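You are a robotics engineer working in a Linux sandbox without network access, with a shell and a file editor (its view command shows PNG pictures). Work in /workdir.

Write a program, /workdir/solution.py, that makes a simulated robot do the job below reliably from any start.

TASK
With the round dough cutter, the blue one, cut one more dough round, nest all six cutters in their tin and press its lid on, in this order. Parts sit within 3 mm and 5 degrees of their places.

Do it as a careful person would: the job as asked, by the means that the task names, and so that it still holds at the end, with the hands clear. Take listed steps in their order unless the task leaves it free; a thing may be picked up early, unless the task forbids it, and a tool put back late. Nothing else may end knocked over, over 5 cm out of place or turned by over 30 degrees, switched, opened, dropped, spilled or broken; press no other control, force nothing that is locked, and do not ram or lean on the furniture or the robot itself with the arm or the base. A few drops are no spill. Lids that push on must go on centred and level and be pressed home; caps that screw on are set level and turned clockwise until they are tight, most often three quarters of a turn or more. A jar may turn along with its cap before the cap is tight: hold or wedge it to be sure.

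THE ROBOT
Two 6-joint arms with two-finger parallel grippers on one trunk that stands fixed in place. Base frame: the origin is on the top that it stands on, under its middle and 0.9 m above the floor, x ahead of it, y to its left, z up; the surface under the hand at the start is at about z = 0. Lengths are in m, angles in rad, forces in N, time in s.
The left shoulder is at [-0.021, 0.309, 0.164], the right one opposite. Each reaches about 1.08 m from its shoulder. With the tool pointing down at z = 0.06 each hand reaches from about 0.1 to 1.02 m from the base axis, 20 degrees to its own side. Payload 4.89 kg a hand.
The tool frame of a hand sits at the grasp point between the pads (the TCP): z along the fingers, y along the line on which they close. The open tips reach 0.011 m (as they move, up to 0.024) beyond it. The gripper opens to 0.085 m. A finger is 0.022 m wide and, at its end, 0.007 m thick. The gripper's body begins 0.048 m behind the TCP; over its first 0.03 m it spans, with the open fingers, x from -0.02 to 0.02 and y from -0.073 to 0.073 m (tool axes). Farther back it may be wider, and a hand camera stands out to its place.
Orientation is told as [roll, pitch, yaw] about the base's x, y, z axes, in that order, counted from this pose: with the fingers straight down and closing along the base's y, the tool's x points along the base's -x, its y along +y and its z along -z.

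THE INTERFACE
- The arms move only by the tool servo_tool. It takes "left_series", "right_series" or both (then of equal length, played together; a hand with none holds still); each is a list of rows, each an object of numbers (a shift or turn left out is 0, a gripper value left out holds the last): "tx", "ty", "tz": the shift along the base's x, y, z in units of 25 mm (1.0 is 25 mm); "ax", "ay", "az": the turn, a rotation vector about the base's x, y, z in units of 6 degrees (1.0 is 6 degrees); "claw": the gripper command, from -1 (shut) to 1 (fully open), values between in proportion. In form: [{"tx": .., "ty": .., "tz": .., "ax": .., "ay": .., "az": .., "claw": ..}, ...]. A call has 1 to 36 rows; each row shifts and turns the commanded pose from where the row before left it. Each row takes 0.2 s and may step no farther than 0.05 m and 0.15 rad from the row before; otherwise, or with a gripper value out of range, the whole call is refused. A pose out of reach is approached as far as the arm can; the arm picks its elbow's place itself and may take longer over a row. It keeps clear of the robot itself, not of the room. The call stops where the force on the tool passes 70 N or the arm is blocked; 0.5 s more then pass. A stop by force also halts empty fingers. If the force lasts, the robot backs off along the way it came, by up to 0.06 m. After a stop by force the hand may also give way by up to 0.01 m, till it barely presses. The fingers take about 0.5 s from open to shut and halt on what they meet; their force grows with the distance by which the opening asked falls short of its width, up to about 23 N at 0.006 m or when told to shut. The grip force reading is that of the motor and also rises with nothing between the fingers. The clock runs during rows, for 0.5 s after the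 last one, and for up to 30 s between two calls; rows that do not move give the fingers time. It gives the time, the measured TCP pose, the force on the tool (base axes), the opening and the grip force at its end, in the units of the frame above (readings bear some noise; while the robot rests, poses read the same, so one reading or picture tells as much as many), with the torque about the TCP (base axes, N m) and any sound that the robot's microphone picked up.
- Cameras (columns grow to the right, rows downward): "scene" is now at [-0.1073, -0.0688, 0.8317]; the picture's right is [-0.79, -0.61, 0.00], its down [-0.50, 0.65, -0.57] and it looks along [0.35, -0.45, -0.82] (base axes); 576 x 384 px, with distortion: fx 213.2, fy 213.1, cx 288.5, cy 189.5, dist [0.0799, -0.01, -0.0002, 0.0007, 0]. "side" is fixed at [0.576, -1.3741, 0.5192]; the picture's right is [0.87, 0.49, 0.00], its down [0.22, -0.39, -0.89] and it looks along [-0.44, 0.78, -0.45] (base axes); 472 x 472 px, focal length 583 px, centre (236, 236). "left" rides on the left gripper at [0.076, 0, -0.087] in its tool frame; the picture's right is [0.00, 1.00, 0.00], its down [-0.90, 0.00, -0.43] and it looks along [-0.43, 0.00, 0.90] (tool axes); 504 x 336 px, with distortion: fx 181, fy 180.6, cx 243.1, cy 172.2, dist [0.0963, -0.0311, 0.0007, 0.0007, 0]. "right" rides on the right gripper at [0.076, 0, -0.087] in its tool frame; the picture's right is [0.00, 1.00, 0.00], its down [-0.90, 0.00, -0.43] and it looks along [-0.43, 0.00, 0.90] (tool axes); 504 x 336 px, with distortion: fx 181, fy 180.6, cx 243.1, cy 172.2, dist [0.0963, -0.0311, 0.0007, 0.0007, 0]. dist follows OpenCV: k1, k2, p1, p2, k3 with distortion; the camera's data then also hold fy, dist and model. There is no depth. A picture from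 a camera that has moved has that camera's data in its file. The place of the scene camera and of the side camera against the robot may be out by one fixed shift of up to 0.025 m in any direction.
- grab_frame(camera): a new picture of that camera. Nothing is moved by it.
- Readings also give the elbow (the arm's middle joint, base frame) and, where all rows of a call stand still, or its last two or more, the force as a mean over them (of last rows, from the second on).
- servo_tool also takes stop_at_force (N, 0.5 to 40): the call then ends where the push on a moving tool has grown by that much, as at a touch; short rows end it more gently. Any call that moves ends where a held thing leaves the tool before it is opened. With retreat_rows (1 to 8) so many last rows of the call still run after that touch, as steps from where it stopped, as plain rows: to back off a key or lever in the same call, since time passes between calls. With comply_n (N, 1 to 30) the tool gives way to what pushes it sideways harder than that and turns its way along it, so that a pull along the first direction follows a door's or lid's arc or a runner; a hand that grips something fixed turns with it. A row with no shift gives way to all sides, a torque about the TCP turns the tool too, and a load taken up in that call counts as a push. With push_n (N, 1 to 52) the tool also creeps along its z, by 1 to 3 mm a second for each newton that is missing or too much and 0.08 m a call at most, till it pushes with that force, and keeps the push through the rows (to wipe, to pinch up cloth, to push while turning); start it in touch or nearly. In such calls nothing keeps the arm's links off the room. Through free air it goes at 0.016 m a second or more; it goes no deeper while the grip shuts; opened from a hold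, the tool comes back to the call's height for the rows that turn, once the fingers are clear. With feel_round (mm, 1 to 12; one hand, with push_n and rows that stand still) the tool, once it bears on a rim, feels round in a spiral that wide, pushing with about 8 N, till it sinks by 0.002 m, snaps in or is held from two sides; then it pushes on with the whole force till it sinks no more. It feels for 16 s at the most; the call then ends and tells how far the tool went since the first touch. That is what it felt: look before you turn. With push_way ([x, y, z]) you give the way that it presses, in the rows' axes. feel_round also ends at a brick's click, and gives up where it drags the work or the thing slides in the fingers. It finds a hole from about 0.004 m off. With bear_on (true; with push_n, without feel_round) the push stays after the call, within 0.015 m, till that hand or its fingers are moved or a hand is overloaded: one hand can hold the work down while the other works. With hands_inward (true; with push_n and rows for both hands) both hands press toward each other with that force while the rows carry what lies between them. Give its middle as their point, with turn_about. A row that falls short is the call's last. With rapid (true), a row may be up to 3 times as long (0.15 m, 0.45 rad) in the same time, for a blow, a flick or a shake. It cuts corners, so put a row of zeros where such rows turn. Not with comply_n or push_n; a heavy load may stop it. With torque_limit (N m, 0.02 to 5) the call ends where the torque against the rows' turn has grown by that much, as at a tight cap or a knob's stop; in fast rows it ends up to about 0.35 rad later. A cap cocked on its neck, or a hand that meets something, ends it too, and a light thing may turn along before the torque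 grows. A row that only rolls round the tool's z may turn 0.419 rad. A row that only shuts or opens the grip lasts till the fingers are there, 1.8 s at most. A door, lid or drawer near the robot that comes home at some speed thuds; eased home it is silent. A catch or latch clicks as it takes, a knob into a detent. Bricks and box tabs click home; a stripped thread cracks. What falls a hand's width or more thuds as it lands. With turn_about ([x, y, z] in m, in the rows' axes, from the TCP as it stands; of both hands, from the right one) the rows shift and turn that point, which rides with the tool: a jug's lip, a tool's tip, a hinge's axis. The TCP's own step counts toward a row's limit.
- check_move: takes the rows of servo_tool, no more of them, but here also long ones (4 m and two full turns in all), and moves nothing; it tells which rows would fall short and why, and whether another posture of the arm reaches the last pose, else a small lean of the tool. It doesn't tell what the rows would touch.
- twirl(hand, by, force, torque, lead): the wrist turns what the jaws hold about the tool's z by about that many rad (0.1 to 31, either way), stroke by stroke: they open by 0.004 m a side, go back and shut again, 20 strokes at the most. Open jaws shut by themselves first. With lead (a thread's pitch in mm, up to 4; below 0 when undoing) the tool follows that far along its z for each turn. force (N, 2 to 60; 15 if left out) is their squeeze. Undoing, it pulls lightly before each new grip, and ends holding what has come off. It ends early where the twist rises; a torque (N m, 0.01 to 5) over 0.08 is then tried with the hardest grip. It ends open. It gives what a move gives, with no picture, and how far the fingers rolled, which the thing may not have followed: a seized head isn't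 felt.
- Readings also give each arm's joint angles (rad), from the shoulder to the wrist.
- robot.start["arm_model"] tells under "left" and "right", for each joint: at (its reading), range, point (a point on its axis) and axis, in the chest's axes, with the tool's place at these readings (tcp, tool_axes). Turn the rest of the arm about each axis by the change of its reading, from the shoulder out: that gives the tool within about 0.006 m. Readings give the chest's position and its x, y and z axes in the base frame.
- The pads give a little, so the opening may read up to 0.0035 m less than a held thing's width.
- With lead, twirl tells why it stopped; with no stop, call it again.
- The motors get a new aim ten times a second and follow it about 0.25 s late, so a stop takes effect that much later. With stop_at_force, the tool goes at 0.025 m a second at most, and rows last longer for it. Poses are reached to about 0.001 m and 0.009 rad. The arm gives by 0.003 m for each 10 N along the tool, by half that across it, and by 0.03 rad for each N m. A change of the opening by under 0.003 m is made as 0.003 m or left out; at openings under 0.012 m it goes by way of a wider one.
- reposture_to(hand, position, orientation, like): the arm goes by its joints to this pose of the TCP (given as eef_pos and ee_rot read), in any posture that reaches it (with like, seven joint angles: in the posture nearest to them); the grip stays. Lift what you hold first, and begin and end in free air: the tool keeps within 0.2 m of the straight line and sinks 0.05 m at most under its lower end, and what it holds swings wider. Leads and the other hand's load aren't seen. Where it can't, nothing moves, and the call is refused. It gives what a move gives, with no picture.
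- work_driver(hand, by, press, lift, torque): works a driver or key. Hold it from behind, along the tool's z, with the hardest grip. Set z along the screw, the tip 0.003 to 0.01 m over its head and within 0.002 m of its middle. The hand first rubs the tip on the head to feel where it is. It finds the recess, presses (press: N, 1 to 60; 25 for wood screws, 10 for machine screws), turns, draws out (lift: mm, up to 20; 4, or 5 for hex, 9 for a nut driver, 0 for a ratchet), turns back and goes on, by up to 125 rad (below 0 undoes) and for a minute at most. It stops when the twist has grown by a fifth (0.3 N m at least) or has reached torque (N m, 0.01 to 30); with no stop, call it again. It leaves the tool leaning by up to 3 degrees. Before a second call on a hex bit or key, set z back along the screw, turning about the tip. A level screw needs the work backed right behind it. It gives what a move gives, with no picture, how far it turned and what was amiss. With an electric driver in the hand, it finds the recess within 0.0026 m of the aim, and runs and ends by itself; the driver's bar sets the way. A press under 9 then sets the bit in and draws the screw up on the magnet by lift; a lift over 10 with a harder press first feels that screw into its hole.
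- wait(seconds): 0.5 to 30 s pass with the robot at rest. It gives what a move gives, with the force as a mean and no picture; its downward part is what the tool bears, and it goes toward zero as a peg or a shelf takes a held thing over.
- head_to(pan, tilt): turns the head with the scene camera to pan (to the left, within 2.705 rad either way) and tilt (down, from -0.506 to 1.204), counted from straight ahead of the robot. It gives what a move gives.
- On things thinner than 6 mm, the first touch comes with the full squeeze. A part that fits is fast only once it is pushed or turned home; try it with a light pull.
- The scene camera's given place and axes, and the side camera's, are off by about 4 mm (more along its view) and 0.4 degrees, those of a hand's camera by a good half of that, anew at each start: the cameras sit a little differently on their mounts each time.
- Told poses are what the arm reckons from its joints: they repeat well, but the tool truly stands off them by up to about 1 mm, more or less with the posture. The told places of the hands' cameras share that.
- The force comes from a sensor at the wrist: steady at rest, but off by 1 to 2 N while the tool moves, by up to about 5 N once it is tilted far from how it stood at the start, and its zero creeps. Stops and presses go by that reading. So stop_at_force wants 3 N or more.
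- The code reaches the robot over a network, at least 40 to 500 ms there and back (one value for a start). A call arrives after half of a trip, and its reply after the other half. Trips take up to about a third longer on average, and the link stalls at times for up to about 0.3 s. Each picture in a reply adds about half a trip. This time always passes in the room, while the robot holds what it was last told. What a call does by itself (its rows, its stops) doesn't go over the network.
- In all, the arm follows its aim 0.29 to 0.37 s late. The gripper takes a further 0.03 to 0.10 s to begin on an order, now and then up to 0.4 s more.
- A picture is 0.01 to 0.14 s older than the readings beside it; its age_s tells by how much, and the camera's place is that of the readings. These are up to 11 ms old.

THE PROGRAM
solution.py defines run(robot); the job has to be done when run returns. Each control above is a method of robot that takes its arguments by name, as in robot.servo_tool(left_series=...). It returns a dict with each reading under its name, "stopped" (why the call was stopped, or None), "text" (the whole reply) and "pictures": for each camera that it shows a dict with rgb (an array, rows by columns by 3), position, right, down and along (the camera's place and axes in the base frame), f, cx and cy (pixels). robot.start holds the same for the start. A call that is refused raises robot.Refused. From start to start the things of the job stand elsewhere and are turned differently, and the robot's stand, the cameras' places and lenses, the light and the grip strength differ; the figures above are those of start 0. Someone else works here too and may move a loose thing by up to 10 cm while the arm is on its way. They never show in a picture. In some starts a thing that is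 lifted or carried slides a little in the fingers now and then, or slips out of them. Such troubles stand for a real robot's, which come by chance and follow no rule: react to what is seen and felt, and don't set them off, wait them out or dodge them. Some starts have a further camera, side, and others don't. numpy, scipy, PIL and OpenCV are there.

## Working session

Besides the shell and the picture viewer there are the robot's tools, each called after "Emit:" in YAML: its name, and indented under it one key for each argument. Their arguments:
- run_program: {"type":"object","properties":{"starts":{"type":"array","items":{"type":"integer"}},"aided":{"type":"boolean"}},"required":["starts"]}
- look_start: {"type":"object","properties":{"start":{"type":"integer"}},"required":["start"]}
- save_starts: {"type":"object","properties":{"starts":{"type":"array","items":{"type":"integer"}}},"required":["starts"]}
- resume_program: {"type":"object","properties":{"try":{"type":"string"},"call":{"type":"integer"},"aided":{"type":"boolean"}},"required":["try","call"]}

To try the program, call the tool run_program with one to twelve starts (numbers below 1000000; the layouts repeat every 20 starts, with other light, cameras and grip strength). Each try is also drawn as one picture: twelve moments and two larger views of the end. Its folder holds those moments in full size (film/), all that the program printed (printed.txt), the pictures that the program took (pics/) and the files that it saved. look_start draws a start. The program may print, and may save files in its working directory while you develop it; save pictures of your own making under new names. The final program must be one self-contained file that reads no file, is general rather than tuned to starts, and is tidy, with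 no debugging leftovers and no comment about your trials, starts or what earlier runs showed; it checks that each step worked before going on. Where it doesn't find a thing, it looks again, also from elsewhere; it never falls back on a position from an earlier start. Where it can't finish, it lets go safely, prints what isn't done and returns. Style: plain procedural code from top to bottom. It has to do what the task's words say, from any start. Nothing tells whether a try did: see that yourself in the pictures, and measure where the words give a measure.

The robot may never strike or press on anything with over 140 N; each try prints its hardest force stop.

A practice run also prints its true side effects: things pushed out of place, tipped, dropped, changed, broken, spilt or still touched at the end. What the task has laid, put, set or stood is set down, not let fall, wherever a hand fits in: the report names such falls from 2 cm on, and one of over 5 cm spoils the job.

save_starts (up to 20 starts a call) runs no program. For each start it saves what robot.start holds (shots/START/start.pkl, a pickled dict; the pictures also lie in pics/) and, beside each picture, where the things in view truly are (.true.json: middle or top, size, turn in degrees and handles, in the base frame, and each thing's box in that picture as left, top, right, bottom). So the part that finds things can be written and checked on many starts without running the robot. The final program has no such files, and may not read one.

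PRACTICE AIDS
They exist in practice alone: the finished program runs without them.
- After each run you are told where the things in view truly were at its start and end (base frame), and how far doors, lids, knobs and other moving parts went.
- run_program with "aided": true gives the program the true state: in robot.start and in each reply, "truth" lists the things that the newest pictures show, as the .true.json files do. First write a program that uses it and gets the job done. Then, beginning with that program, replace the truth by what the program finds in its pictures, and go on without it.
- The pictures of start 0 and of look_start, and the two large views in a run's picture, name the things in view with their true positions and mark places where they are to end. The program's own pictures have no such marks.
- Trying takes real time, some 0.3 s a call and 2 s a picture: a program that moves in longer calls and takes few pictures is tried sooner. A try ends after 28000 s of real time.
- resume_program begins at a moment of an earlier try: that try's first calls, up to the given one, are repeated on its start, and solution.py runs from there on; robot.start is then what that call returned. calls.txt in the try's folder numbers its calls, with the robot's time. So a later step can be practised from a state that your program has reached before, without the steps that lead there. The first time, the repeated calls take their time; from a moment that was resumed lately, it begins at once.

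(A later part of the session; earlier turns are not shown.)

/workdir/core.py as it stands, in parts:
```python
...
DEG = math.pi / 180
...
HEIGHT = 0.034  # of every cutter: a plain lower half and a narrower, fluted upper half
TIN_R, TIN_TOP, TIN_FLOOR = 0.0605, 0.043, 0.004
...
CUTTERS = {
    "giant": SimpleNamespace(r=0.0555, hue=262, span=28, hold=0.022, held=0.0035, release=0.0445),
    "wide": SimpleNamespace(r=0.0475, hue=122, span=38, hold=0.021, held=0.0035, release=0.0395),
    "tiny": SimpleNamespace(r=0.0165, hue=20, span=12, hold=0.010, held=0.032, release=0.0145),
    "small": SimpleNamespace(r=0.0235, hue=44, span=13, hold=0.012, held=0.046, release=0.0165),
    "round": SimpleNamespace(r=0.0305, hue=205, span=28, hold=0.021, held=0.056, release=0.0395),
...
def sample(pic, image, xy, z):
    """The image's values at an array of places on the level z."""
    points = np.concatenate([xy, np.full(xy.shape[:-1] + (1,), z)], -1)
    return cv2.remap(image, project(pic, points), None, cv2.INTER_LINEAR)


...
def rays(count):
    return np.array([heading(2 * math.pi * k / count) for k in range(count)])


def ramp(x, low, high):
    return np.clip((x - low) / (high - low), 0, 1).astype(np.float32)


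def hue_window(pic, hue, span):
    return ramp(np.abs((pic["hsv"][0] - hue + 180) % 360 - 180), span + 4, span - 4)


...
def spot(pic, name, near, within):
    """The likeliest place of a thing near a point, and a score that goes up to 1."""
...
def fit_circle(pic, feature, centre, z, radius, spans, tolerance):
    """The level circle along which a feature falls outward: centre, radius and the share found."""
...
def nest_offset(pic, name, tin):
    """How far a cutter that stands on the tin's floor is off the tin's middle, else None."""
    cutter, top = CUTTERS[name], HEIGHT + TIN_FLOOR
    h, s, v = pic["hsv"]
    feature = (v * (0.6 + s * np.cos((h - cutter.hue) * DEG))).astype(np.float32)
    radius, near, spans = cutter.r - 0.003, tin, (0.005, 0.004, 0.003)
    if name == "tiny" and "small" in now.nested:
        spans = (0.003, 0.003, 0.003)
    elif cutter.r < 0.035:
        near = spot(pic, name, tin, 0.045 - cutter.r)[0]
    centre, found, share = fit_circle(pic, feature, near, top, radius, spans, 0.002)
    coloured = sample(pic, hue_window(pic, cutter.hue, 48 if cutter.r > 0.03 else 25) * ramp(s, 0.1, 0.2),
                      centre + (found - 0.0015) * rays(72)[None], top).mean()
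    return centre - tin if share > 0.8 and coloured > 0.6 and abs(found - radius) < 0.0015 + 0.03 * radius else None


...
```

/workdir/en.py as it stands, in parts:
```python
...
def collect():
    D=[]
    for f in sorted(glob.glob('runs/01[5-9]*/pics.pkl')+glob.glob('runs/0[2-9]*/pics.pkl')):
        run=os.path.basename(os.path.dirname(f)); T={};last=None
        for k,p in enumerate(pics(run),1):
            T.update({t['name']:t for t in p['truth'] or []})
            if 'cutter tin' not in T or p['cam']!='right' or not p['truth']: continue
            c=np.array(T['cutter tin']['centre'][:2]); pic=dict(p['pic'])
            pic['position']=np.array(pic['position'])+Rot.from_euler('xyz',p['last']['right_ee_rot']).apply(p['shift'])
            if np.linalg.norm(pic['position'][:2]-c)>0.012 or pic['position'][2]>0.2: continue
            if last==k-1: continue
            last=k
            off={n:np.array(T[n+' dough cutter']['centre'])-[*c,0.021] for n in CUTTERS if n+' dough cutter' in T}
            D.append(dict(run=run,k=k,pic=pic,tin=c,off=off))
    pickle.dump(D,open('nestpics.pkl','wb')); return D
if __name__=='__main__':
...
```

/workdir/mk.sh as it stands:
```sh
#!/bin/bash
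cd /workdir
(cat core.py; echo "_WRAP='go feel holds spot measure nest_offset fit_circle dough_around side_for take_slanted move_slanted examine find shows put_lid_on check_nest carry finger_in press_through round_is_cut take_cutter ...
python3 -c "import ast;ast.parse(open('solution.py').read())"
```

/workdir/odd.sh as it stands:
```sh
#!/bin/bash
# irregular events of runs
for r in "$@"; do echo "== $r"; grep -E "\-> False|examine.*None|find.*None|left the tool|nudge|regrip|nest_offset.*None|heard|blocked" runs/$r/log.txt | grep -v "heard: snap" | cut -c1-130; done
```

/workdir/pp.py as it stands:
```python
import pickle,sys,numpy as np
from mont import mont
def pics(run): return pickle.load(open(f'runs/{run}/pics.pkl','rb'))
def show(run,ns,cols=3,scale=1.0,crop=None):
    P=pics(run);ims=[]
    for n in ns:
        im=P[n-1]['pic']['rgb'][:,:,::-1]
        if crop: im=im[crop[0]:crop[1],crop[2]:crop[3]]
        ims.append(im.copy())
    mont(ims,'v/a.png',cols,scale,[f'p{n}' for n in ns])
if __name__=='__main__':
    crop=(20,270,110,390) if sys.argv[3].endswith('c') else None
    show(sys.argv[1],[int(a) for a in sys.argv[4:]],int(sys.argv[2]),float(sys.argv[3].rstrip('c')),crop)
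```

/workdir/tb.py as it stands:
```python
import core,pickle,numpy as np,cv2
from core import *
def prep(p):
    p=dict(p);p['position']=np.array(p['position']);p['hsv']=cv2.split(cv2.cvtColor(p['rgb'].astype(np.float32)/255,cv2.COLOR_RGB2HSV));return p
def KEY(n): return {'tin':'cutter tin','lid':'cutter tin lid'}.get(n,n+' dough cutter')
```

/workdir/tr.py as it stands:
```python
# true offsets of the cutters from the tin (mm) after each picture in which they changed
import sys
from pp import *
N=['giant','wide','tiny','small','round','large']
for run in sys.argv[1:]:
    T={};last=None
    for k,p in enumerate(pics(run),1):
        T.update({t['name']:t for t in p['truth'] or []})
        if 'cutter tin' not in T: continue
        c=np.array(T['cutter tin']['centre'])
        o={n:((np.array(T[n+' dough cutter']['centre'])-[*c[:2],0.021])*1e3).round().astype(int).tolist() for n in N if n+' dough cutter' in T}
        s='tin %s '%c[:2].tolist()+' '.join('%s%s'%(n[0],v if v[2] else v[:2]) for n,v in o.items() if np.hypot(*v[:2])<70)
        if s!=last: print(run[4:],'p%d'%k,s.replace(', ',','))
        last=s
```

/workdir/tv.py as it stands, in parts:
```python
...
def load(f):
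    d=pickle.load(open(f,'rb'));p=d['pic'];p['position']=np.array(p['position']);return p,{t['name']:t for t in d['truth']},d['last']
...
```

```bash
cd /workdir && cat > en2.py <<'EOF'
import pickle
from tb import *
D=pickle.load(open('nestpics.pkl','rb'))
order=list(CUTTERS)
def stats(pic,name,tin,nested):
    cutter, top = CUTTERS[name], HEIGHT + TIN_FLOOR
    h, s, v = pic["hsv"]
    feature = (v * (0.6 + s * np.cos((h - cutter.hue) * DEG))).astype(np.float32)
    radius, near, spans = cutter.r - 0.003, tin, (0.005, 0.004, 0.003)
    if name == "tiny" and "small" in nested:
        spans = (0.003, 0.003, 0.003)
    elif cutter.r < 0.035:
        near = spot(pic, name, tin, 0.045 - cutter.r)[0]
    centre, found, share = fit_circle(pic, feature, near, top, radius, spans, 0.002)
    band=centre + (found - 0.0015) * rays(72)[None]
    c0 = sample(pic, hue_window(pic, cutter.hue, 48 if cutter.r > 0.03 else 25) * ramp(s, 0.1, 0.2), band, top).mean()
    m=hue_window(pic, cutter.hue, 48 if cutter.r > 0.03 else 25) * ramp(s, 0.08, 0.16)
    band2=centre + rays(72)[:,None]*(found+np.arange(-0.003,0.0021,0.0005))[:,None]
    c1=sample(pic,m,band2,top).max(1).mean()
    return centre,found-radius,share,c0,c1
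R={n:{True:[],False:[]} for n in order}
for d in D:
    pic=prep(d['pic']); inn=[n for n,o in d['off'].items() if np.hypot(*o[:2])<0.02 and abs(o[2])<0.002]
    for n in order:
        if n not in inn and any(m not in inn for m in order[:order.index(n)]): continue
        c,dr,sh,c0,c1=stats(pic,n,d['tin'],[m for m in inn if m!=n])
        err=np.linalg.norm(c-d['tin']-d['off'][n][:2]) if n in inn else 0
        R[n][n in inn].append((dr*1e3,sh,c0,c1,err*1e3,d['run'],d['k']))
for n in order:
    for p in (True,False):
        a=np.array([r[:5] for r in R[n][p]])
        if not len(a): continue
        print(n,p,len(a),'dr',a[:,0].min().round(1),a[:,0].max().round(1),'share',np.sort(a[:,1])[[0,1,2] if p else [-1,-2,-3]].round(2),'c0',np.sort(a[:,2])[[0,1,2] if p else [-1,-2,-3]].round(2),'c1',np.sort(a[:,3])[[0,1,2] if p else [-1,-2,-3]].round(2),'err',np.sort(a[:,4])[-3:].round(1))
        if p:
            for r in R[n][p]:
                if r[1]<0.85 or r[2]<0.7 or r[4]>1.6: print('    ',np.round(r[:5],2),r[5:])
EOF
python3 en2.py
```

```text
giant True 158 dr -1.1 2.1 share [0.97 0.97 0.97] c0 [0.93 0.94 0.94] c1 [1. 1. 1.] err [1.8 1.8 1.9]
     [-0.64  1.    0.98  1.    1.73] ('017_start4', 20)
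     [-0.6   0.98  0.97  1.    1.82] ('017_start4', 30)
     [-0.64  0.98  0.98  1.    1.68] ('017_start4', 37)
     [-0.69  0.97  0.97  1.    1.76] ('017_start4', 42)
     [-0.6   0.97  0.98  1.    1.61] ('017_start4', 44)
     [-0.64  0.99  0.98  1.    1.84] ('017_start4', 47)
     [-0.69  0.97  0.98  1.    1.81] ('017_start4', 51)
     [0.61 1.   0.97 1.   1.74] ('022_start108', 15)
     [0.77 0.99 0.95 1.   1.71] ('022_start108', 20)
     [0.84 0.99 0.96 1.   1.62] ('022_start108', 25)
     [0.75 0.98 0.95 1.   1.8 ] ('022_start108', 30)
     [0.88 1.   0.96 1.   1.88] ('022_start108', 35)
     [0.79 1.   0.95 1.   1.69] ('022_start108', 40)
     [1.14 1.   0.97 1.   1.66] ('022_start109', 22)
giant False 32 dr -7.8 1.8 share [0.92 0.89 0.89] c0 [0.03 0.03 0.01] c1 [0.15 0.1  0.05] err [0. 0. 0.]
wide True 126 dr -1.0 1.6 share [0.98 0.99 0.99] c0 [0.93 0.95 0.95] c1 [1. 1. 1.] err [1.9 2.  2.1]
     [0.46 1.   1.   1.   1.88] ('017_start13', 22)
     [0.44 1.   1.   1.   1.91] ('017_start13', 27)
     [0.35 1.   1.   1.   2.  ] ('017_start13', 32)
     [0.34 1.   1.   1.   1.8 ] ('017_start13', 37)
     [0.46 1.   0.99 1.   1.85] ('017_start13', 42)
     [-0.67  1.    1.    1.    1.72] ('017_start4', 20)
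     [-0.62  1.    1.    1.    1.78] ('017_start4', 30)
     [-0.78  1.    1.    1.    1.73] ('017_start4', 37)
     [-0.61  1.    0.96  1.    1.79] ('017_start4', 42)
     [-0.56  1.    0.97  1.    1.7 ] ('017_start4', 47)
     [-0.65  0.98  0.97  1.    1.79] ('017_start4', 51)
     [0.88 1.   1.   1.   1.78] ('022_start109', 22)
     [0.85 1.   0.99 1.   2.08] ('022_start109', 26)
     [0.77 1.   0.99 1.   1.78] ('022_start109', 28)
     [0.72 1.   0.99 1.   1.79] ('022_start109', 33)
     [0.75 1.   0.99 1.   1.78] ('022_start109', 38)
     [0.73 1.   1.   1.   1.81] ('022_start109', 43)
     [0.9  1.   0.98 1.   1.79] ('022_start109', 48)
wide False 32 dr -5.6 7.1 share [0.99 0.83 0.83] c0 [0. 0. 0.] c1 [0. 0. 0.] err [0. 0. 0.]
tiny True 101 dr 0.3 1.6 share [0.81 0.86 0.88] c0 [1. 1. 1.] c1 [1. 1. 1.] err [2.1 2.2 2.2]
     [1.24 1.   1.   1.   1.84] ('017_start13', 27)
     [0.7  1.   1.   1.   1.81] ('017_start13', 32)
     [0.65 1.   1.   1.   1.87] ('017_start13', 37)
     [0.79 1.   1.   1.   1.92] ('017_start13', 42)
     [1.01 0.99 1.   1.   1.67] ('017_start18', 29)
     [0.97 0.98 1.   1.   1.77] ('017_start18', 34)
     [1.15 0.98 1.   1.   1.78] ('017_start18', 39)
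     [0.55 1.   1.   1.   1.71] ('017_start4', 30)
     [0.55 1.   1.   1.   1.9 ] ('017_start4', 37)
     [0.59 1.   1.   1.   1.7 ] ('017_start4', 42)
     [0.62 1.   1.   1.   1.6 ] ('017_start4', 44)
     [0.61 1.   1.   1.   1.79] ('017_start4', 47)
     [0.54 1.   1.   1.   2.17] ('017_start4', 51)
     [0.9  1.   1.   1.   1.81] ('021_start100', 29)
     [0.91 0.97 1.   1.   1.72] ('021_start100', 31)
     [0.93 0.97 1.   1.   1.63] ('021_start100', 41)
     [0.62 0.81 1.   1.   2.06] ('021_start102', 39)
     [0.97 1.   1.   1.   1.85] ('022_start106', 26)
     [0.52 0.98 1.   1.   2.05] ('022_start106', 31)
     [0.59 0.97 1.   1.   1.87] ('022_start106', 36)
     [0.59 0.98 1.   1.   2.  ] ('022_start106', 41)
     [0.78 1.   1.   1.   1.95] ('025_start103', 32)
     [0.77 1.   1.   1.   2.14] ('025_start103', 37)
     [0.91 0.99 1.   1.   2.09] ('025_start103', 42)
     [0.82 0.98 1.   1.   2.21] ('025_start103', 44)
tiny False 25 dr 0.0 16.6 share [0.86 0.68 0.68] c0 [0. 0. 0.] c1 [0.01 0.   0.  ] err [0. 0. 0.]
small True 75 dr -0.2 1.1 share [1. 1. 1.] c0 [1. 1. 1.] c1 [1. 1. 1.] err [2.2 2.3 2.4]
     [0.09 1.   1.   1.   1.93] ('017_start4', 30)
     [-0.15  1.    1.    1.    2.1 ] ('017_start4', 37)
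     [-0.14  1.    1.    1.    2.2 ] ('017_start4', 42)
     [-0.12  1.    1.    1.    2.08] ('017_start4', 44)
     [-0.14  1.    1.    1.    2.28] ('017_start4', 47)
     [-0.16  1.    1.    1.    2.44] ('017_start4', 51)
     [0.75 1.   1.   1.   1.69] ('021_start100', 29)
     [0.66 1.   1.   1.   1.99] ('022_start108', 30)
     [0.52 1.   1.   1.   2.22] ('022_start108', 35)
     [0.45 1.   1.   1.   2.08] ('022_start108', 40)
     [0.51 1.   1.   1.   1.68] ('022_start111', 36)
     [0.51 1.   1.   1.   1.75] ('022_start111', 41)
small False 26 dr -6.0 5.0 share [1. 1. 1.] c0 [0.89 0.83 0.79] c1 [0.98 0.97 0.96] err [0. 0. 0.]
round True 49 dr -0.2 1.5 share [0.98 0.98 0.98] c0 [0.96 0.97 0.97] c1 [1. 1. 1.] err [1.6 1.7 1.7]
     [-0.18  1.    1.    1.    1.68] ('017_start4', 51)
     [0.82 1.   0.99 1.   1.61] ('022_start108', 35)
     [0.8  1.   1.   1.   1.63] ('022_start109', 48)
     [0.26 1.   1.   1.   1.62] ('025_start103', 42)
     [0.17 1.   1.   1.   1.72] ('025_start103', 44)
round False 26 dr -7.0 5.1 share [0.84 0.83 0.69] c0 [0.2  0.09 0.02] c1 [0.35 0.3  0.2 ] err [0. 0. 0.]
large True 25 dr -0.8 1.2 share [0.99 0.99 1.  ] c0 [0.55 0.59 0.75] c1 [0.79 0.79 0.92] err [1.6 1.7 1.9]
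     [0.34 1.   1.   1.   1.94] ('017_start13', 42)
     [0.59 1.   0.94 1.   1.67] ('022_start111', 41)
     [-0.15  1.    0.55  0.79  1.28] ('025_start103', 42)
     [-0.23  1.    0.59  0.79  1.4 ] ('025_start103', 44)
large False 24 dr -1.1 5.3 share [0.99 0.98 0.98] c0 [0. 0. 0.] c1 [0. 0. 0.] err [0. 0. 0.]
```

```bash
cd /workdir && sed -i 's/share > 0.8 and coloured > 0.6 and/share > 0.75 and coloured > 0.35 and/' core.py && grep -n "coloured >" core.py && ./mk.sh
```

```text
346:    return centre - tin if share > 0.75 and coloured > 0.35 and abs(found - radius) < 0.0015 + 0.03 * radius else None
```

Emit:
run_program:
  starts: [114,115,116,117,118,119,122,135]
  aided: true

```text
start 114: the program ran to its end; ended at 237 s after 167 calls; force stops 0; side effects: none; picture: runs/026_start114/film.png
truly, at the start (base frame, m): round dough cutter middle [0.302, -0.282, 0.025], turned -83.0 degrees; dough sheet middle [0.389, -0.316, 0.004]; cutter tin middle [0.188, -0.725, 0.022], turned -90.0 degrees; giant dough cutter middle [0.029, -0.716, 0.017], turned -117.0 degrees; wide dough cutter middle [0.162, -0.865, 0.017], turned -90.0 degrees; large dough cutter middle [0.289, -0.908, 0.017], turned -9.0 degrees; small dough cutter middle [0.294, -0.813, 0.017], turned -58.0 degrees; tiny dough cutter middle [0.3, -0.695, 0.017], turned -66.0 degrees; cutter tin lid middle [0.05, -1.031, 0.019], turned -80.0 degrees; rolling pin middle [0.43, 0.14, 0.028], turned 2.0 degrees; serving plate middle [0.45, -0.88, 0.01], turned -90.0 degrees; mug middle [0.51, -1.035, 0.048], turned -150.0 degrees; silicone baking mat middle [0.45, -0.3, 0.0], its own corners [[0.199, 0.05, 0.0], [0.198, -0.65, 0.0], [0.701, -0.65, 0.0], [0.702, 0.05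, 0.0]], 99% lying open; kitchen scale middle [0.32, -1.12, 0.009], turned -90.0 degrees; measuring jug middle [0.64, -0.865, 0.073], turned -120.0 degrees; oil dish middle [0.79, -0.01, 0.023], turned -90.0 degrees
truly, at the end (base frame, m): round dough cutter middle [0.188, -0.727, 0.021], turned -161.0 degrees; dough sheet middle [0.389, -0.315, 0.005]; cutter tin middle [0.188, -0.727, 0.022], turned -90.0 degrees; giant dough cutter middle [0.188, -0.727, 0.021], turned -89.0 degrees; wide dough cutter middle [0.189, -0.728, 0.021], turned -81.0 degrees; large dough cutter middle [0.188, -0.727, 0.021], turned -13.0 degrees; small dough cutter middle [0.189, -0.727, 0.021], turned -66.0 degrees; tiny dough cutter middle [0.189, -0.727, 0.021], turned -85.0 degrees; cutter tin lid middle [0.188, -0.727, 0.053], turned -57.0 degrees; rolling pin middle [0.43, 0.14, 0.028], turned 2.0 degrees; serving plate middle [0.45, -0.88, 0.01], turned -90.0 degrees; dough round middle [0.284, -0.413, 0.005]; dough scrap middle [0.253, -0.395, 0.004]; dough round middle [0.274, -0.353, 0.006]; artificial mandarin plant middle [0.568, -0.568, 0.119], turned -40.0 degrees
truly, parts that move: kitchen scale tare button slides from 0 (shut) to 2 (open) mm: -0 at the start, -0 to -0 on the way, -0 at the end; pan cupboard door turns from 0 (shut) to 108 (open) degrees: 0 at the start, 0 to 0 on the way, 0 at the end
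Done: a round is cut, the six cutters are nested and the lid is on.

start 115: the program ran to its end; ended at 303 s after 195 calls; force stops 0; side effects: none; picture: runs/026_start115/film.png
truly, at the start (base frame, m): round dough cutter middle [0.281, -0.374, 0.018], turned -163.0 degrees; dough sheet middle [0.389, -0.166, 0.004]; cutter tin middle [0.192, -0.582, 0.022], turned -87.0 degrees; giant dough cutter middle [0.005, -0.654, 0.017], turned -160.0 degrees; wide dough cutter middle [0.167, -0.718, 0.017], turned -97.0 degrees; large dough cutter middle [0.289, -0.777, 0.017], turned 88.0 degrees; small dough cutter middle [0.306, -0.595, 0.017], turned -5.0 degrees; tiny dough cutter middle [0.366, -0.578, 0.017], turned -169.0 degrees; cutter tin lid middle [0.045, -0.893, 0.019], turned 133.0 degrees; kitchen scale tare button middle [0.234, -1.025, 0.019], slid to -0.0 (shut 0.0, open 0.002); kitchen scale middle [0.32, -0.97, 0.009], turned -90.0 degrees; silicone baking mat middle [0.45, -0.15, 0.0], its own corners [[0.199, 0.2, 0.0], [0.199, -0.5, 0.0], [0.702, -0.5, 0.0], [0.702, 0.2, 0.0]], 99% lying open; mug middle [0.51, -0.885, 0.048], turned -150.0 degrees; oil dish middle [0.79, 0.14, 0.023], turned -90.0 degrees; artificial mandarin plant middle [0.569, -0.417, 0.119], turned -40.0 degrees; serving plate middle [0.45, -0.73, 0.01], turned -90.0 degrees
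truly, at the end (base frame, m): round dough cutter middle [0.192, -0.584, 0.021], turned -148.0 degrees; dough sheet middle [0.39, -0.166, 0.005]; cutter tin middle [0.192, -0.583, 0.022], turned -87.0 degrees; giant dough cutter middle [0.192, -0.583, 0.021], turned -108.0 degrees; wide dough cutter middle [0.192, -0.583, 0.021], turned -76.0 degrees; large dough cutter middle [0.191, -0.583, 0.021], turned -176.0 degrees; small dough cutter middle [0.191, -0.582, 0.021], turned 70.0 degrees; tiny dough cutter middle [0.191, -0.582, 0.021], turned -73.0 degrees; cutter tin lid middle [0.192, -0.583, 0.053], turned -96.0 degrees; serving plate middle [0.45, -0.73, 0.01], turned -90.0 degrees; rolling pin middle [0.43, 0.29, 0.028], turned 2.0 degrees; dough round middle [0.284, -0.264, 0.005]; silicone baking mat middle [0.45, -0.15, 0.0], its own corners [[0.198, 0.199, 0.0], [0.199, -0.5, 0.0], [0.701, -0.5, 0.0], [0.701, 0.2, 0.0]], 99% lying open; dough scrap middle [0.253, -0.245, 0.004]; dough round middle [0.274, -0.204, 0.006]; artificial mandarin plant middle [0.569, -0.417, 0.119], turned -40.0 degrees
truly, parts that move: kitchen scale tare button slides from 0 (shut) to 2 (open) mm: -0 at the start, -0 to -0 on the way, -0 at the end
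Done: a round is cut, the six cutters are nested and the lid is on.

start 116: the program ran to its end; ended at 321 s after 175 calls; force stops 0; side effects: none; picture: runs/026_start116/film.png
truly, at the start (base frame, m): round dough cutter middle [0.306, -0.23, 0.025], turned -87.0 degrees; dough sheet middle [0.389, -0.266, 0.004]; cutter tin middle [0.188, -0.675, 0.022], turned -90.0 degrees; giant dough cutter middle [0.021, -0.757, 0.017], turned 53.0 degrees; wide dough cutter middle [0.162, -0.815, 0.017], turned -90.0 degrees; large dough cutter middle [0.28, -0.898, 0.017], turned 176.0 degrees; small dough cutter middle [0.278, -0.745, 0.017], turned -80.0 degrees; tiny dough cutter middle [0.291, -0.649, 0.017], turned 127.0 degrees; cutter tin lid middle [0.091, -0.983, 0.019], turned -65.0 degrees; serving plate middle [0.45, -0.83, 0.01], turned -90.0 degrees; mug middle [0.51, -0.985, 0.048], turned -150.0 degrees; kitchen scale middle [0.32, -1.07, 0.009], turned -90.0 degrees; rolling pin middle [0.43, 0.19, 0.028], turned 2.0 degrees; kitchen scale tare button middle [0.234, -1.125, 0.019], slid to -0.0 (shut 0.0, open 0.002); silicone baking mat middle [0.45, -0.25, 0.0], its own corners [[0.199, 0.1, 0.0], [0.198, -0.6, 0.0], [0.701, -0.6, 0.0], [0.702, 0.1, 0.0]], 99% lying open; measuring jug middle [0.64, -0.815, 0.073], turned -120.0 degrees
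truly, at the end (base frame, m): round dough cutter middle [0.187, -0.676, 0.021], turned -174.0 degrees; dough sheet middle [0.389, -0.266, 0.005]; cutter tin middle [0.188, -0.676, 0.022], turned -90.0 degrees; giant dough cutter middle [0.188, -0.676, 0.021], turned 85.0 degrees; wide dough cutter middle [0.187, -0.676, 0.021], turned -76.0 degrees; large dough cutter middle [0.187, -0.677, 0.021], turned 178.0 degrees; small dough cutter middle [0.189, -0.675, 0.021], turned -57.0 degrees; tiny dough cutter middle [0.187, -0.676, 0.021], turned 109.0 degrees; cutter tin lid middle [0.188, -0.676, 0.053], turned -41.0 degrees; rolling pin middle [0.43, 0.19, 0.028], turned 2.0 degrees; serving plate middle [0.45, -0.83, 0.01], turned -90.0 degrees; dough round middle [0.284, -0.363, 0.005]; dough scrap middle [0.254, -0.344, 0.004]; dough round middle [0.274, -0.304, 0.006]; artificial mandarin plant middle [0.568, -0.518, 0.119], turned -40.0 degrees
truly, parts that move: kitchen scale tare button slides from 0 (shut) to 2 (open) mm: -0 at the start, -0 to -0 on the way, -0 at the end
Done: a round is cut, the six cutters are nested and the lid is on.

start 117: the program ran to its end; ended at 240 s after 167 calls; force stops 0; side effects: none; picture: runs/026_start117/film.png
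truly, at the start (base frame, m): round dough cutter middle [0.302, -0.232, 0.025], turned -83.0 degrees; dough sheet middle [0.389, -0.266, 0.004]; cutter tin middle [0.184, -0.673, 0.022], turned -91.0 degrees; giant dough cutter middle [0.018, -0.776, 0.017], turned -68.0 degrees; wide dough cutter middle [0.175, -0.851, 0.017], turned -72.0 degrees; large dough cutter middle [0.289, -0.921, 0.017], turned 1.0 degrees; small dough cutter middle [0.294, -0.79, 0.017], turned -68.0 degrees; tiny dough cutter middle [0.308, -0.636, 0.017], turned 122.0 degrees; cutter tin lid middle [0.104, -1.014, 0.019], turned -174.0 degrees; serving plate middle [0.45, -0.83, 0.01], turned -90.0 degrees; mug middle [0.51, -0.985, 0.048], turned -150.0 degrees; kitchen scale middle [0.32, -1.07, 0.009], turned -90.0 degrees; silicone baking mat middle [0.45, -0.25, 0.0], its own corners [[0.199, 0.1, 0.0], [0.199, -0.6, 0.0], [0.702, -0.6, 0.0], [0.702, 0.1, 0.0]], 99% lying open; rolling pin middle [0.43, 0.19, 0.028], turned 2.0 degrees; measuring jug middle [0.64, -0.815, 0.073], turned -120.0 degrees; dough round middle [0.274, -0.304, 0.006]
truly, at the end (base frame, m): round dough cutter middle [0.184, -0.673, 0.021], turned -161.0 degrees; dough sheet middle [0.389, -0.265, 0.005]; cutter tin middle [0.184, -0.673, 0.022], turned -91.0 degrees; giant dough cutter middle [0.184, -0.673, 0.021], turned -35.0 degrees; wide dough cutter middle [0.183, -0.673, 0.021], turned -60.0 degrees; large dough cutter middle [0.183, -0.673, 0.021], turned 3.0 degrees; small dough cutter middle [0.184, -0.672, 0.021], turned -74.0 degrees; tiny dough cutter middle [0.183, -0.673, 0.021], turned 98.0 degrees; cutter tin lid middle [0.184, -0.673, 0.053], turned -152.0 degrees; rolling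 pin middle [0.43, 0.19, 0.028], turned 2.0 degrees; serving plate middle [0.45, -0.83, 0.01], turned -90.0 degrees; dough round middle [0.284, -0.364, 0.005]; dough scrap middle [0.253, -0.345, 0.004]; dough round middle [0.274, -0.303, 0.006]; artificial mandarin plant middle [0.569, -0.517, 0.119], turned -40.0 degrees
truly, parts that move: kitchen scale tare button slides from 0 (shut) to 2 (open) mm: -0 at the start, -0 to -0 on the way, -0 at the end
Done: a round is cut, the six cutters are nested and the lid is on.

start 118: the program ran to its end; ended at 343 s after 230 calls; force stops 0; side effects: none; picture: runs/026_start118/film.png
truly, at the start (base frame, m): round dough cutter middle [0.216, -0.239, 0.018], turned 2.0 degrees; dough sheet middle [0.389, -0.266, 0.004]; cutter tin middle [0.188, -0.675, 0.022], turned -90.0 degrees; giant dough cutter middle [0.001, -0.66, 0.017], turned -75.0 degrees; wide dough cutter middle [0.162, -0.815, 0.017], turned -90.0 degrees; large dough cutter middle [0.275, -0.886, 0.017], turned -32.0 degrees; small dough cutter middle [0.256, -0.769, 0.017], turned -63.0 degrees; tiny dough cutter middle [0.337, -0.642, 0.017], turned 127.0 degrees; cutter tin lid middle [0.022, -0.93, 0.019], turned -102.0 degrees; serving plate middle [0.45, -0.83, 0.01], turned -90.0 degrees; mug middle [0.51, -0.985, 0.048], turned -150.0 degrees; kitchen scale middle [0.32, -1.07, 0.009], turned -90.0 degrees; kitchen scale tare button middle [0.234, -1.125, 0.019], slid to -0.0 (shut 0.0, open 0.002); measuring jug middle [0.64, -0.815, 0.073], turned -120.0 degrees; kettle switch middle [0.606, -1.032, 0.038], turned to -0.0 degrees (shut 0.0, open 14.0); sponge middle [0.515, -1.12, 0.016]
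truly, at the end (base frame, m): round dough cutter middle [0.194, -0.674, 0.021], turned -57.0 degrees; dough sheet middle [0.389, -0.265, 0.005]; cutter tin middle [0.189, -0.676, 0.022], turned -90.0 degrees; giant dough cutter middle [0.188, -0.677, 0.021], turned -35.0 degrees; wide dough cutter middle [0.191, -0.675, 0.021], turned -80.0 degrees; large dough cutter middle [0.192, -0.676, 0.021], turned -29.0 degrees; small dough cutter middle [0.192, -0.675, 0.021], turned -35.0 degrees; tiny dough cutter middle [0.19, -0.676, 0.021], turned 102.0 degrees; cutter tin lid middle [0.189, -0.676, 0.053], turned -72.0 degrees; rolling pin middle [0.43, 0.19, 0.028], turned 2.0 degrees; serving plate middle [0.45, -0.83, 0.01], turned -90.0 degrees; dough round middle [0.284, -0.363, 0.005]; dough scrap middle [0.253, -0.345, 0.004]; dough round middle [0.274, -0.303, 0.006]; artificial mandarin plant middle [0.569, -0.517, 0.119], turned -40.0 degrees
truly, parts that move: kitchen scale tare button slides from 0 (shut) to 2 (open) mm: -0 at the start, -0 to -0 on the way, -0 at the end; kettle switch turns from 0 (shut) to 14 (open) degrees: -0 at the start, -0 to -0 on the way, -0 at the end; pan cupboard door turns from 0 (shut) to 108 (open) degrees: 0 at the start, 0 to 0 on the way, 0 at the end
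Done: a round is cut, the six cutters are nested and the lid is on.
In doubt: the tiny cutter was not seen within 3 mm of the tin's middle
In doubt: the small cutter was not seen within 3 mm of the tin's middle
In doubt: the round cutter was not seen within 3 mm of the tin's middle
In doubt: the large cutter was not seen within 3 mm of the tin's middle

start 119: the program ran to its end; ended at 361 s after 223 calls; force stops 0; side effects: none; picture: runs/026_start119/film.png
truly, at the start (base frame, m): round dough cutter middle [0.302, -0.232, 0.025], turned -83.0 degrees; dough sheet middle [0.389, -0.266, 0.004]; cutter tin middle [0.188, -0.675, 0.022], turned -90.0 degrees; giant dough cutter middle [-0.017, -0.832, 0.017], turned -4.0 degrees; wide dough cutter middle [0.166, -0.813, 0.017], turned -92.0 degrees; large dough cutter middle [0.275, -0.91, 0.017], turned 178.0 degrees; small dough cutter middle [0.284, -0.739, 0.017], turned -59.0 degrees; tiny dough cutter middle [0.333, -0.637, 0.017], turned -141.0 degrees; cutter tin lid middle [0.108, -0.992, 0.019], turned -72.0 degrees; serving plate middle [0.45, -0.83, 0.01], turned -90.0 degrees; mug middle [0.51, -0.985, 0.048], turned -150.0 degrees; kitchen scale middle [0.32, -1.07, 0.009], turned -90.0 degrees; silicone baking mat middle [0.45, -0.25, 0.0], its own corners [[0.199, 0.1, 0.0], [0.198, -0.6, 0.0], [0.701, -0.6, 0.0], [0.702, 0.1, 0.0]], 99% lying open; rolling pin middle [0.43, 0.19, 0.028], turned 2.0 degrees; kitchen scale tare button middle [0.234, -1.125, 0.019], slid to -0.0 (shut 0.0, open 0.002); measuring jug middle [0.64, -0.815, 0.073], turned -120.0 degrees
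truly, at the end (base frame, m): round dough cutter middle [0.189, -0.677, 0.021], turned -163.0 degrees; dough sheet middle [0.388, -0.266, 0.005]; cutter tin middle [0.188, -0.677, 0.022], turned -90.0 degrees; giant dough cutter middle [0.189, -0.676, 0.021], turned 1.0 degrees; wide dough cutter middle [0.191, -0.676, 0.021], turned -82.0 degrees; large dough cutter middle [0.189, -0.677, 0.021], turned -178.0 degrees; small dough cutter middle [0.189, -0.677, 0.021], turned -38.0 degrees; tiny dough cutter middle [0.188, -0.677, 0.021], turned -164.0 degrees; cutter tin lid middle [0.188, -0.677, 0.053], turned -50.0 degrees; rolling pin middle [0.43, 0.19, 0.028], turned 2.0 degrees; serving plate middle [0.45, -0.83, 0.01], turned -90.0 degrees; dough round middle [0.284, -0.364, 0.005]; dough scrap middle [0.252, -0.345, 0.004]; dough round middle [0.272, -0.305, 0.006]; artificial mandarin plant middle [0.568, -0.518, 0.119], turned -40.0 degrees
truly, parts that move: kitchen scale tare button slides from 0 (shut) to 2 (open) mm: -0 at the start, -0 to -0 on the way, -0 at the end; pan cupboard door turns from 0 (shut) to 108 (open) degrees: 0 at the start, 0 to 0 on the way, 0 at the end
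Done: a round is cut, the six cutters are nested and the lid is on.
In doubt: the wide cutter was not seen within 3 mm of the tin's middle

start 122: the program ran to its end; ended at 366 s after 215 calls; force stops 0; side effects: none; picture: runs/026_start122/film.png
truly, at the start (base frame, m): round dough cutter middle [0.218, -0.413, 0.018], turned -105.0 degrees; dough sheet middle [0.389, -0.166, 0.004]; cutter tin middle [0.183, -0.588, 0.022], turned -92.0 degrees; giant dough cutter middle [0.012, -0.66, 0.017], turned 120.0 degrees; wide dough cutter middle [0.162, -0.715, 0.017], turned -90.0 degrees; large dough cutter middle [0.269, -0.775, 0.017], turned -21.0 degrees; small dough cutter middle [0.307, -0.64, 0.017], turned -106.0 degrees; tiny dough cutter middle [0.352, -0.55, 0.017], turned 74.0 degrees; cutter tin lid middle [0.056, -0.883, 0.019], turned -126.0 degrees; kitchen scale tare button middle [0.234, -1.025, 0.019], slid to -0.0 (shut 0.0, open 0.002); kitchen scale middle [0.32, -0.97, 0.009], turned -90.0 degrees; silicone baking mat middle [0.45, -0.15, 0.0], its own corners [[0.199, 0.2, 0.0], [0.199, -0.5, 0.0], [0.702, -0.5, 0.0], [0.702, 0.2, 0.0]], 99% lying open; mug middle [0.51, -0.885, 0.048], turned -150.0 degrees; dough round middle [0.274, -0.204, 0.006]; serving plate middle [0.45, -0.73, 0.01], turned -90.0 degrees; sponge middle [0.515, -1.02, 0.016]
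truly, at the end (base frame, m): round dough cutter middle [0.185, -0.589, 0.021], turned -23.0 degrees; dough sheet middle [0.389, -0.166, 0.005]; cutter tin middle [0.185, -0.59, 0.022], turned -92.0 degrees; giant dough cutter middle [0.185, -0.589, 0.021], turned 169.0 degrees; wide dough cutter middle [0.185, -0.589, 0.021], turned -107.0 degrees; large dough cutter middle [0.185, -0.59, 0.021], turned 75.0 degrees; small dough cutter middle [0.185, -0.589, 0.021], turned -28.0 degrees; tiny dough cutter middle [0.186, -0.59, 0.021], turned 134.0 degrees; cutter tin lid middle [0.185, -0.59, 0.053], turned 4.0 degrees; serving plate middle [0.45, -0.73, 0.01], turned -90.0 degrees; rolling pin middle [0.43, 0.29, 0.028], turned 2.0 degrees; silicone baking mat middle [0.45, -0.15, 0.0], its own corners [[0.198, 0.2, 0.0], [0.198, -0.5, 0.0], [0.702, -0.5, 0.0], [0.701, 0.2, 0.0]], 99% lying open; dough round middle [0.284, -0.264, 0.005]; dough scrap middle [0.252, -0.245, 0.004]; dough round middle [0.274, -0.204, 0.006]; kitchen scale middle [0.32, -0.97, 0.009], turned -90.0 degrees
truly, parts that move: kitchen scale tare button slides from 0 (shut) to 2 (open) mm: -0 at the start, -0 to -0 on the way, -0 at the end
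Done: a round is cut, the six cutters are nested and the lid is on.

start 135: the program ran to its end; ended at 397 s after 233 calls; force stops 0; side effects: none; picture: runs/026_start135/film.png
truly, at the start (base frame, m): round dough cutter middle [0.281, -0.374, 0.018], turned -163.0 degrees; dough sheet middle [0.389, -0.166, 0.004]; cutter tin middle [0.192, -0.582, 0.022], turned -87.0 degrees; giant dough cutter middle [0.004, -0.654, 0.017], turned -160.0 degrees; wide dough cutter middle [0.167, -0.718, 0.017], turned -97.0 degrees; large dough cutter middle [0.289, -0.777, 0.017], turned 88.0 degrees; small dough cutter middle [0.306, -0.595, 0.017], turned -5.0 degrees; tiny dough cutter middle [0.365, -0.578, 0.017], turned -169.0 degrees; cutter tin lid middle [0.045, -0.893, 0.019], turned 133.0 degrees; kitchen scale tare button middle [0.234, -1.025, 0.019], slid to -0.0 (shut 0.0, open 0.002); kitchen scale middle [0.32, -0.97, 0.009], turned -90.0 degrees; silicone baking mat middle [0.45, -0.15, 0.0], its own corners [[0.199, 0.2, 0.0], [0.198, -0.5, 0.0], [0.701, -0.5, 0.0], [0.702, 0.2, 0.0]], 99% lying open; mug middle [0.51, -0.885, 0.048], turned -150.0 degrees; oil dish middle [0.79, 0.14, 0.023], turned -90.0 degrees; serving plate middle [0.45, -0.73, 0.01], turned -90.0 degrees; sponge middle [0.515, -1.02, 0.016]
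truly, at the end (base frame, m): round dough cutter middle [0.193, -0.585, 0.021], turned -147.0 degrees; dough sheet middle [0.389, -0.166, 0.005]; cutter tin middle [0.193, -0.586, 0.022], turned -87.0 degrees; giant dough cutter middle [0.194, -0.586, 0.021], turned -110.0 degrees; wide dough cutter middle [0.194, -0.586, 0.021], turned -77.0 degrees; large dough cutter middle [0.193, -0.585, 0.021], turned -176.0 degrees; small dough cutter middle [0.194, -0.585, 0.021], turned 100.0 degrees; tiny dough cutter middle [0.194, -0.584, 0.021], turned -72.0 degrees; cutter tin lid middle [0.193, -0.586, 0.053], turned -97.0 degrees; serving plate middle [0.45, -0.73, 0.01], turned -90.0 degrees; rolling pin middle [0.43, 0.29, 0.028], turned 2.0 degrees; silicone baking mat middle [0.45, -0.15, 0.0], its own corners [[0.199, 0.2, 0.0], [0.199, -0.5, 0.0], [0.701, -0.5, 0.0], [0.702, 0.2, 0.0]], 99% lying open; dough round middle [0.284, -0.264, 0.005]; dough scrap middle [0.252, -0.245, 0.004]; dough round middle [0.274, -0.204, 0.006]; artificial mandarin plant middle [0.569, -0.418, 0.119], turned -40.0 degrees
truly, parts that move: kitchen scale tare button slides from 0 (shut) to 2 (open) mm: -0 at the start, -0 to -0 on the way, -0 at the end
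Done: a round is cut, the six cutters are nested and the lid is on.
```

```bash
cd /workdir && python3 tr.py 026_start118 026_start119 026_start135 | cut -c1-140; ./odd.sh 026_start118 026_start119 026_start135 026_start122 026_start116 026_start115
```

```text
start118 p1 tin [0.188,-0.675] 
start118 p18 tin [0.188,-0.675] g[-2,0,54]
start118 p19 tin [0.188,-0.675] g[0,0]
start118 p23 tin [0.188,-0.675] g[0,0] w[-1,0,52]
start118 p24 tin [0.188,-0.675] g[0,0] w[-1,-1]
start118 p26 tin [0.188,-0.675] g[0,0] w[1,1]
start118 p28 tin [0.188,-0.675] g[0,0] w[-2,-3]
start118 p30 tin [0.188,-0.675] g[0,0] w[1,2]
start118 p32 tin [0.188,-0.675] g[-2,-1] w[-3,-4]
start118 p36 tin [0.188,-0.675] g[-2,-1] w[-3,-4] t[1,0,56]
start118 p37 tin [0.188,-0.675] g[-2,-1] w[-3,-4] t[0,0]
start118 p41 tin [0.188,-0.675] g[-2,-1] w[-3,-4] t[0,0] s[0,0,56]
start118 p42 tin [0.188,-0.675] g[-2,-1] w[-4,-3] t[0,0] s[1,-1]
start118 p46 tin [0.188,-0.675] g[-2,-1] w[-4,-3] t[0,0] s[1,-1] r[0,-1,57]
start118 p47 tin [0.188,-0.675] g[-2,-1] w[-4,-3] t[0,0] s[1,-1] r[0,0]
start118 p51 tin [0.188,-0.675] g[-2,-1] w[-4,-3] t[0,0] s[1,-1] r[0,0] l[0,-1,56]
start118 p52 tin [0.188,-0.675] g[-1,-1] w[2,1] t[1,1] s[3,1] r[5,2] l[3,1]
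start119 p1 tin [0.188,-0.675] 
start119 p20 tin [0.188,-0.675] g[1,0,57]
start119 p21 tin [0.188,-0.675] g[2,0]
start119 p23 tin [0.188,-0.675] g[0,0]
start119 p27 tin [0.188,-0.675] g[0,0] w[1,0,57]
start119 p28 tin [0.188,-0.676] g[0,0] w[2,1]
start119 p32 tin [0.188,-0.676] g[0,0] w[-1,-2]
start119 p34 tin [0.188,-0.676] g[0,0] w[0,-1]
start119 p36 tin [0.188,-0.676] g[1,2] w[3,4]
start119 p40 tin [0.188,-0.676] g[1,2] w[3,4] t[1,1,58]
start119 p41 tin [0.188,-0.676] g[1,2] w[3,4] t[0,1]
start119 p45 tin [0.188,-0.676] g[1,2] w[3,4] t[0,1] s[1,1,56]
start119 p46 tin [0.188,-0.676] g[1,2] w[4,2] t[0,1] s[1,1]
start119 p50 tin [0.188,-0.676] g[1,2] w[4,2] t[0,1] s[1,1] r[0,0,56]
start119 p51 tin [0.188,-0.676] g[1,2] w[4,2] t[0,1] s[1,1] r[1,0]
start119 p55 tin [0.188,-0.676] g[1,2] w[4,2] t[0,1] s[1,1] r[1,0] l[1,0,56]
start119 p56 tin [0.188,-0.676] g[1,2] w[3,2] t[0,1] s[1,1] r[1,0] l[1,0]
start135 p1 tin [0.192,-0.582] 
start135 p20 tin [0.192,-0.582] g[0,0,56]
start135 p21 tin [0.192,-0.582] g[1,-1]
start135 p29 tin [0.192,-0.582] g[1,-1] w[0,0,56]
start135 p30 tin [0.193,-0.583] g[1,-1] w[1,0]
start135 p34 tin [0.193,-0.583] g[1,-1] w[1,0] t[1,-2,56]
start135 p35 tin [0.193,-0.583] g[1,-1] w[1,0] t[2,-1]
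start135 p37 tin [0.193,-0.583] g[1,-1] w[1,0] t[1,0]
start135 p41 tin [0.193,-0.583] g[1,-1] w[1,0] t[1,0] s[1,-1,57]
start135 p42 tin [0.193,-0.583] g[1,-1] w[1,-1] t[1,0] s[0,-1]
start135 p46 tin [0.193,-0.583] g[1,-1] w[1,-1] t[1,0] s[0,-1] r[-1,0,56]
start135 p47 tin [0.193,-0.583] g[1,-1] w[1,-1] t[1,0] s[0,-1] r[-1,0]
start135 p51 tin [0.193,-0.583] g[1,-1] w[1,-1] t[1,0] s[0,-1] r[-1,0] l[1,-1,56]
start135 p52 tin [0.193,-0.583] g[1,-1] w[1,-1] t[1,0] s[0,-1] r[-1,0] l[0,-1]
== 026_start118
[179 c110 p25] nudge wide [-0.0015, -0.0014] 0.0000 -> None 
[195 c121 p27] nudge wide [0.0014, 0.0017] 0.0006 -> None 
[207 c129 p29] nudge wide [-0.0025, -0.0028] 0.0012 -> None 
[221 c138 p31] nudge wide [0.0016, 0.0019] 0.0018 -> None 
[310 c212 p53] nest_offset tiny [0.1877, -0.6752] -> None 
== 026_start119
[111 c56 p14] STOP stopped in row 4 (right hand): the held thing left the tool; the commanded pose is now the measured one
[113 c56 p14] holds right 0.0035 -> False w 0.0
[113 c56 p14] holds right 0.0035 -> False w 0.0
[113 c56 p14] carry 0.0035 -> False 
[116 c57 p14] put_in_tin giant [-0.0162, -0.8314] 0 -> False 
[121 c61 p16] nest_offset giant [0.1887, -0.6742] -> None 
[160 c88 p22] nudge giant [0.0017, 0.0002] 0.0000 -> None 
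[197 c113 p29] nudge wide [0.0013, 0.0012] 0.0000 -> None 
[210 c121 p31] nudge wide [0.0016, 0.0012] 0.0006 -> None 
[226 c131 p33] nudge wide [-0.0013, -0.002] 0.0012 -> None 
[239 c139 p35] nudge wide [-0.0009, -0.0014] 0.0018 -> None 
== 026_start135
[13 c7 p1] go left [0.3309, -0.374, 0.29] 0.0000 0.2618 0.0850 -> False 
[181 c94 p22] nudge giant [0.0014, -0.001] 0.0000 -> None 
[191 c102 p24] nudge giant [0.0015, -0.001] 0.0006 -> None 
[267 c151 p36] regrip tiny [0.0019, -0.0005] -> None 
== 026_start122
[14 c8 p1] go left [0.2649, -0.414, 0.29] 0.0000 0.2618 0.0850 -> False 
[181 c100 p24] STOP stopped in row 4 (right hand): the held thing left the tool; the commanded pose is now the measured one
[183 c100 p24] holds right 0.0035 -> False w 0.0
[183 c100 p24] holds right 0.0035 -> False w 0.0
[183 c100 p24] carry 0.0035 -> False 
[186 c101 p24] put_in_tin wide [0.1629, -0.7144] 0 -> False 
[192 c105 p26] nest_offset wide [0.184, -0.5871] -> None 
[230 c131 p32] nudge wide [0.002, -0.0003] 0.0000 -> None 
== 026_start116
[165 c82 p22] nudge wide [0.0033, 0.0006] 0.0000 -> None 
== 026_start115
[11 c7 p1] go left [0.3349, -0.374, 0.29] 0.0000 0.2618 0.0850 -> False 
[181 c108 p27] nudge wide [-0.0004, -0.0016] 0.0000 -> None 
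```

```bash
cd /workdir && ls; grep -il "inside\|inner\|spread" *.py | head -20; ls runs | head -40 | tr '\n' ' '; grep -h -A12 "nudge" runs/0*/log.txt | grep -E "nudge|nest_offset" | head -5
```

```text
core.py
cstat.py
dbg.py
ed.py
em.py
en.py
en2.py
et.py
ev.py
gm.py
lib0.py
lib1.py
lib2.py
mk.sh
mont.py
mv.py
mv2.py
nestpics.pkl
odd.sh
ov.py
pics
pk.py
pp.py
probe.py
runs
setup_probe.py
shots
solution.py
srch.py
st.py
st2.py
start0
t1.py
t2.py
t3.py
t4.py
tb.py
tr.py
truth.py
tv.py
tv2.py
tv3.py
tv4.py
v
vis.py
x1.py
core.py
solution.py
vis.py
002_start1 003_start0 004_start0 005_start0 006_start0 006_start3 006_start7 006_start8 007_start1 008_start1 009_start0 010_start0 011_start0 012_start0 013_start4 014_start1 014_start13 014_start18 014_start2 014_start25 014_start4 015_start0 015_start2 016_start2 017_start13 017_start15 017_start18 017_start2 017_start25 017_start4 018_start13 019_start13 020_start100 020_start101 020_start102 020_start103 020_start104 020_start105 020_start106 020_start107 [177 c98 p21] nudge giant [-0.0021, -0.0004] 0.0000 -> None 
[157 c86 p18] nudge giant [-0.0, -0.0021] 0.0000 -> None 
[171 c95 p20] nudge giant [0.0, -0.0022] 0.0005 -> None 
[184 c103 p22] nudge giant [-0.0001, -0.0018] 0.0010 -> None 
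[128 c71 p18] nudge giant [0.0014, -0.0023] 0.0000 -> None 
```

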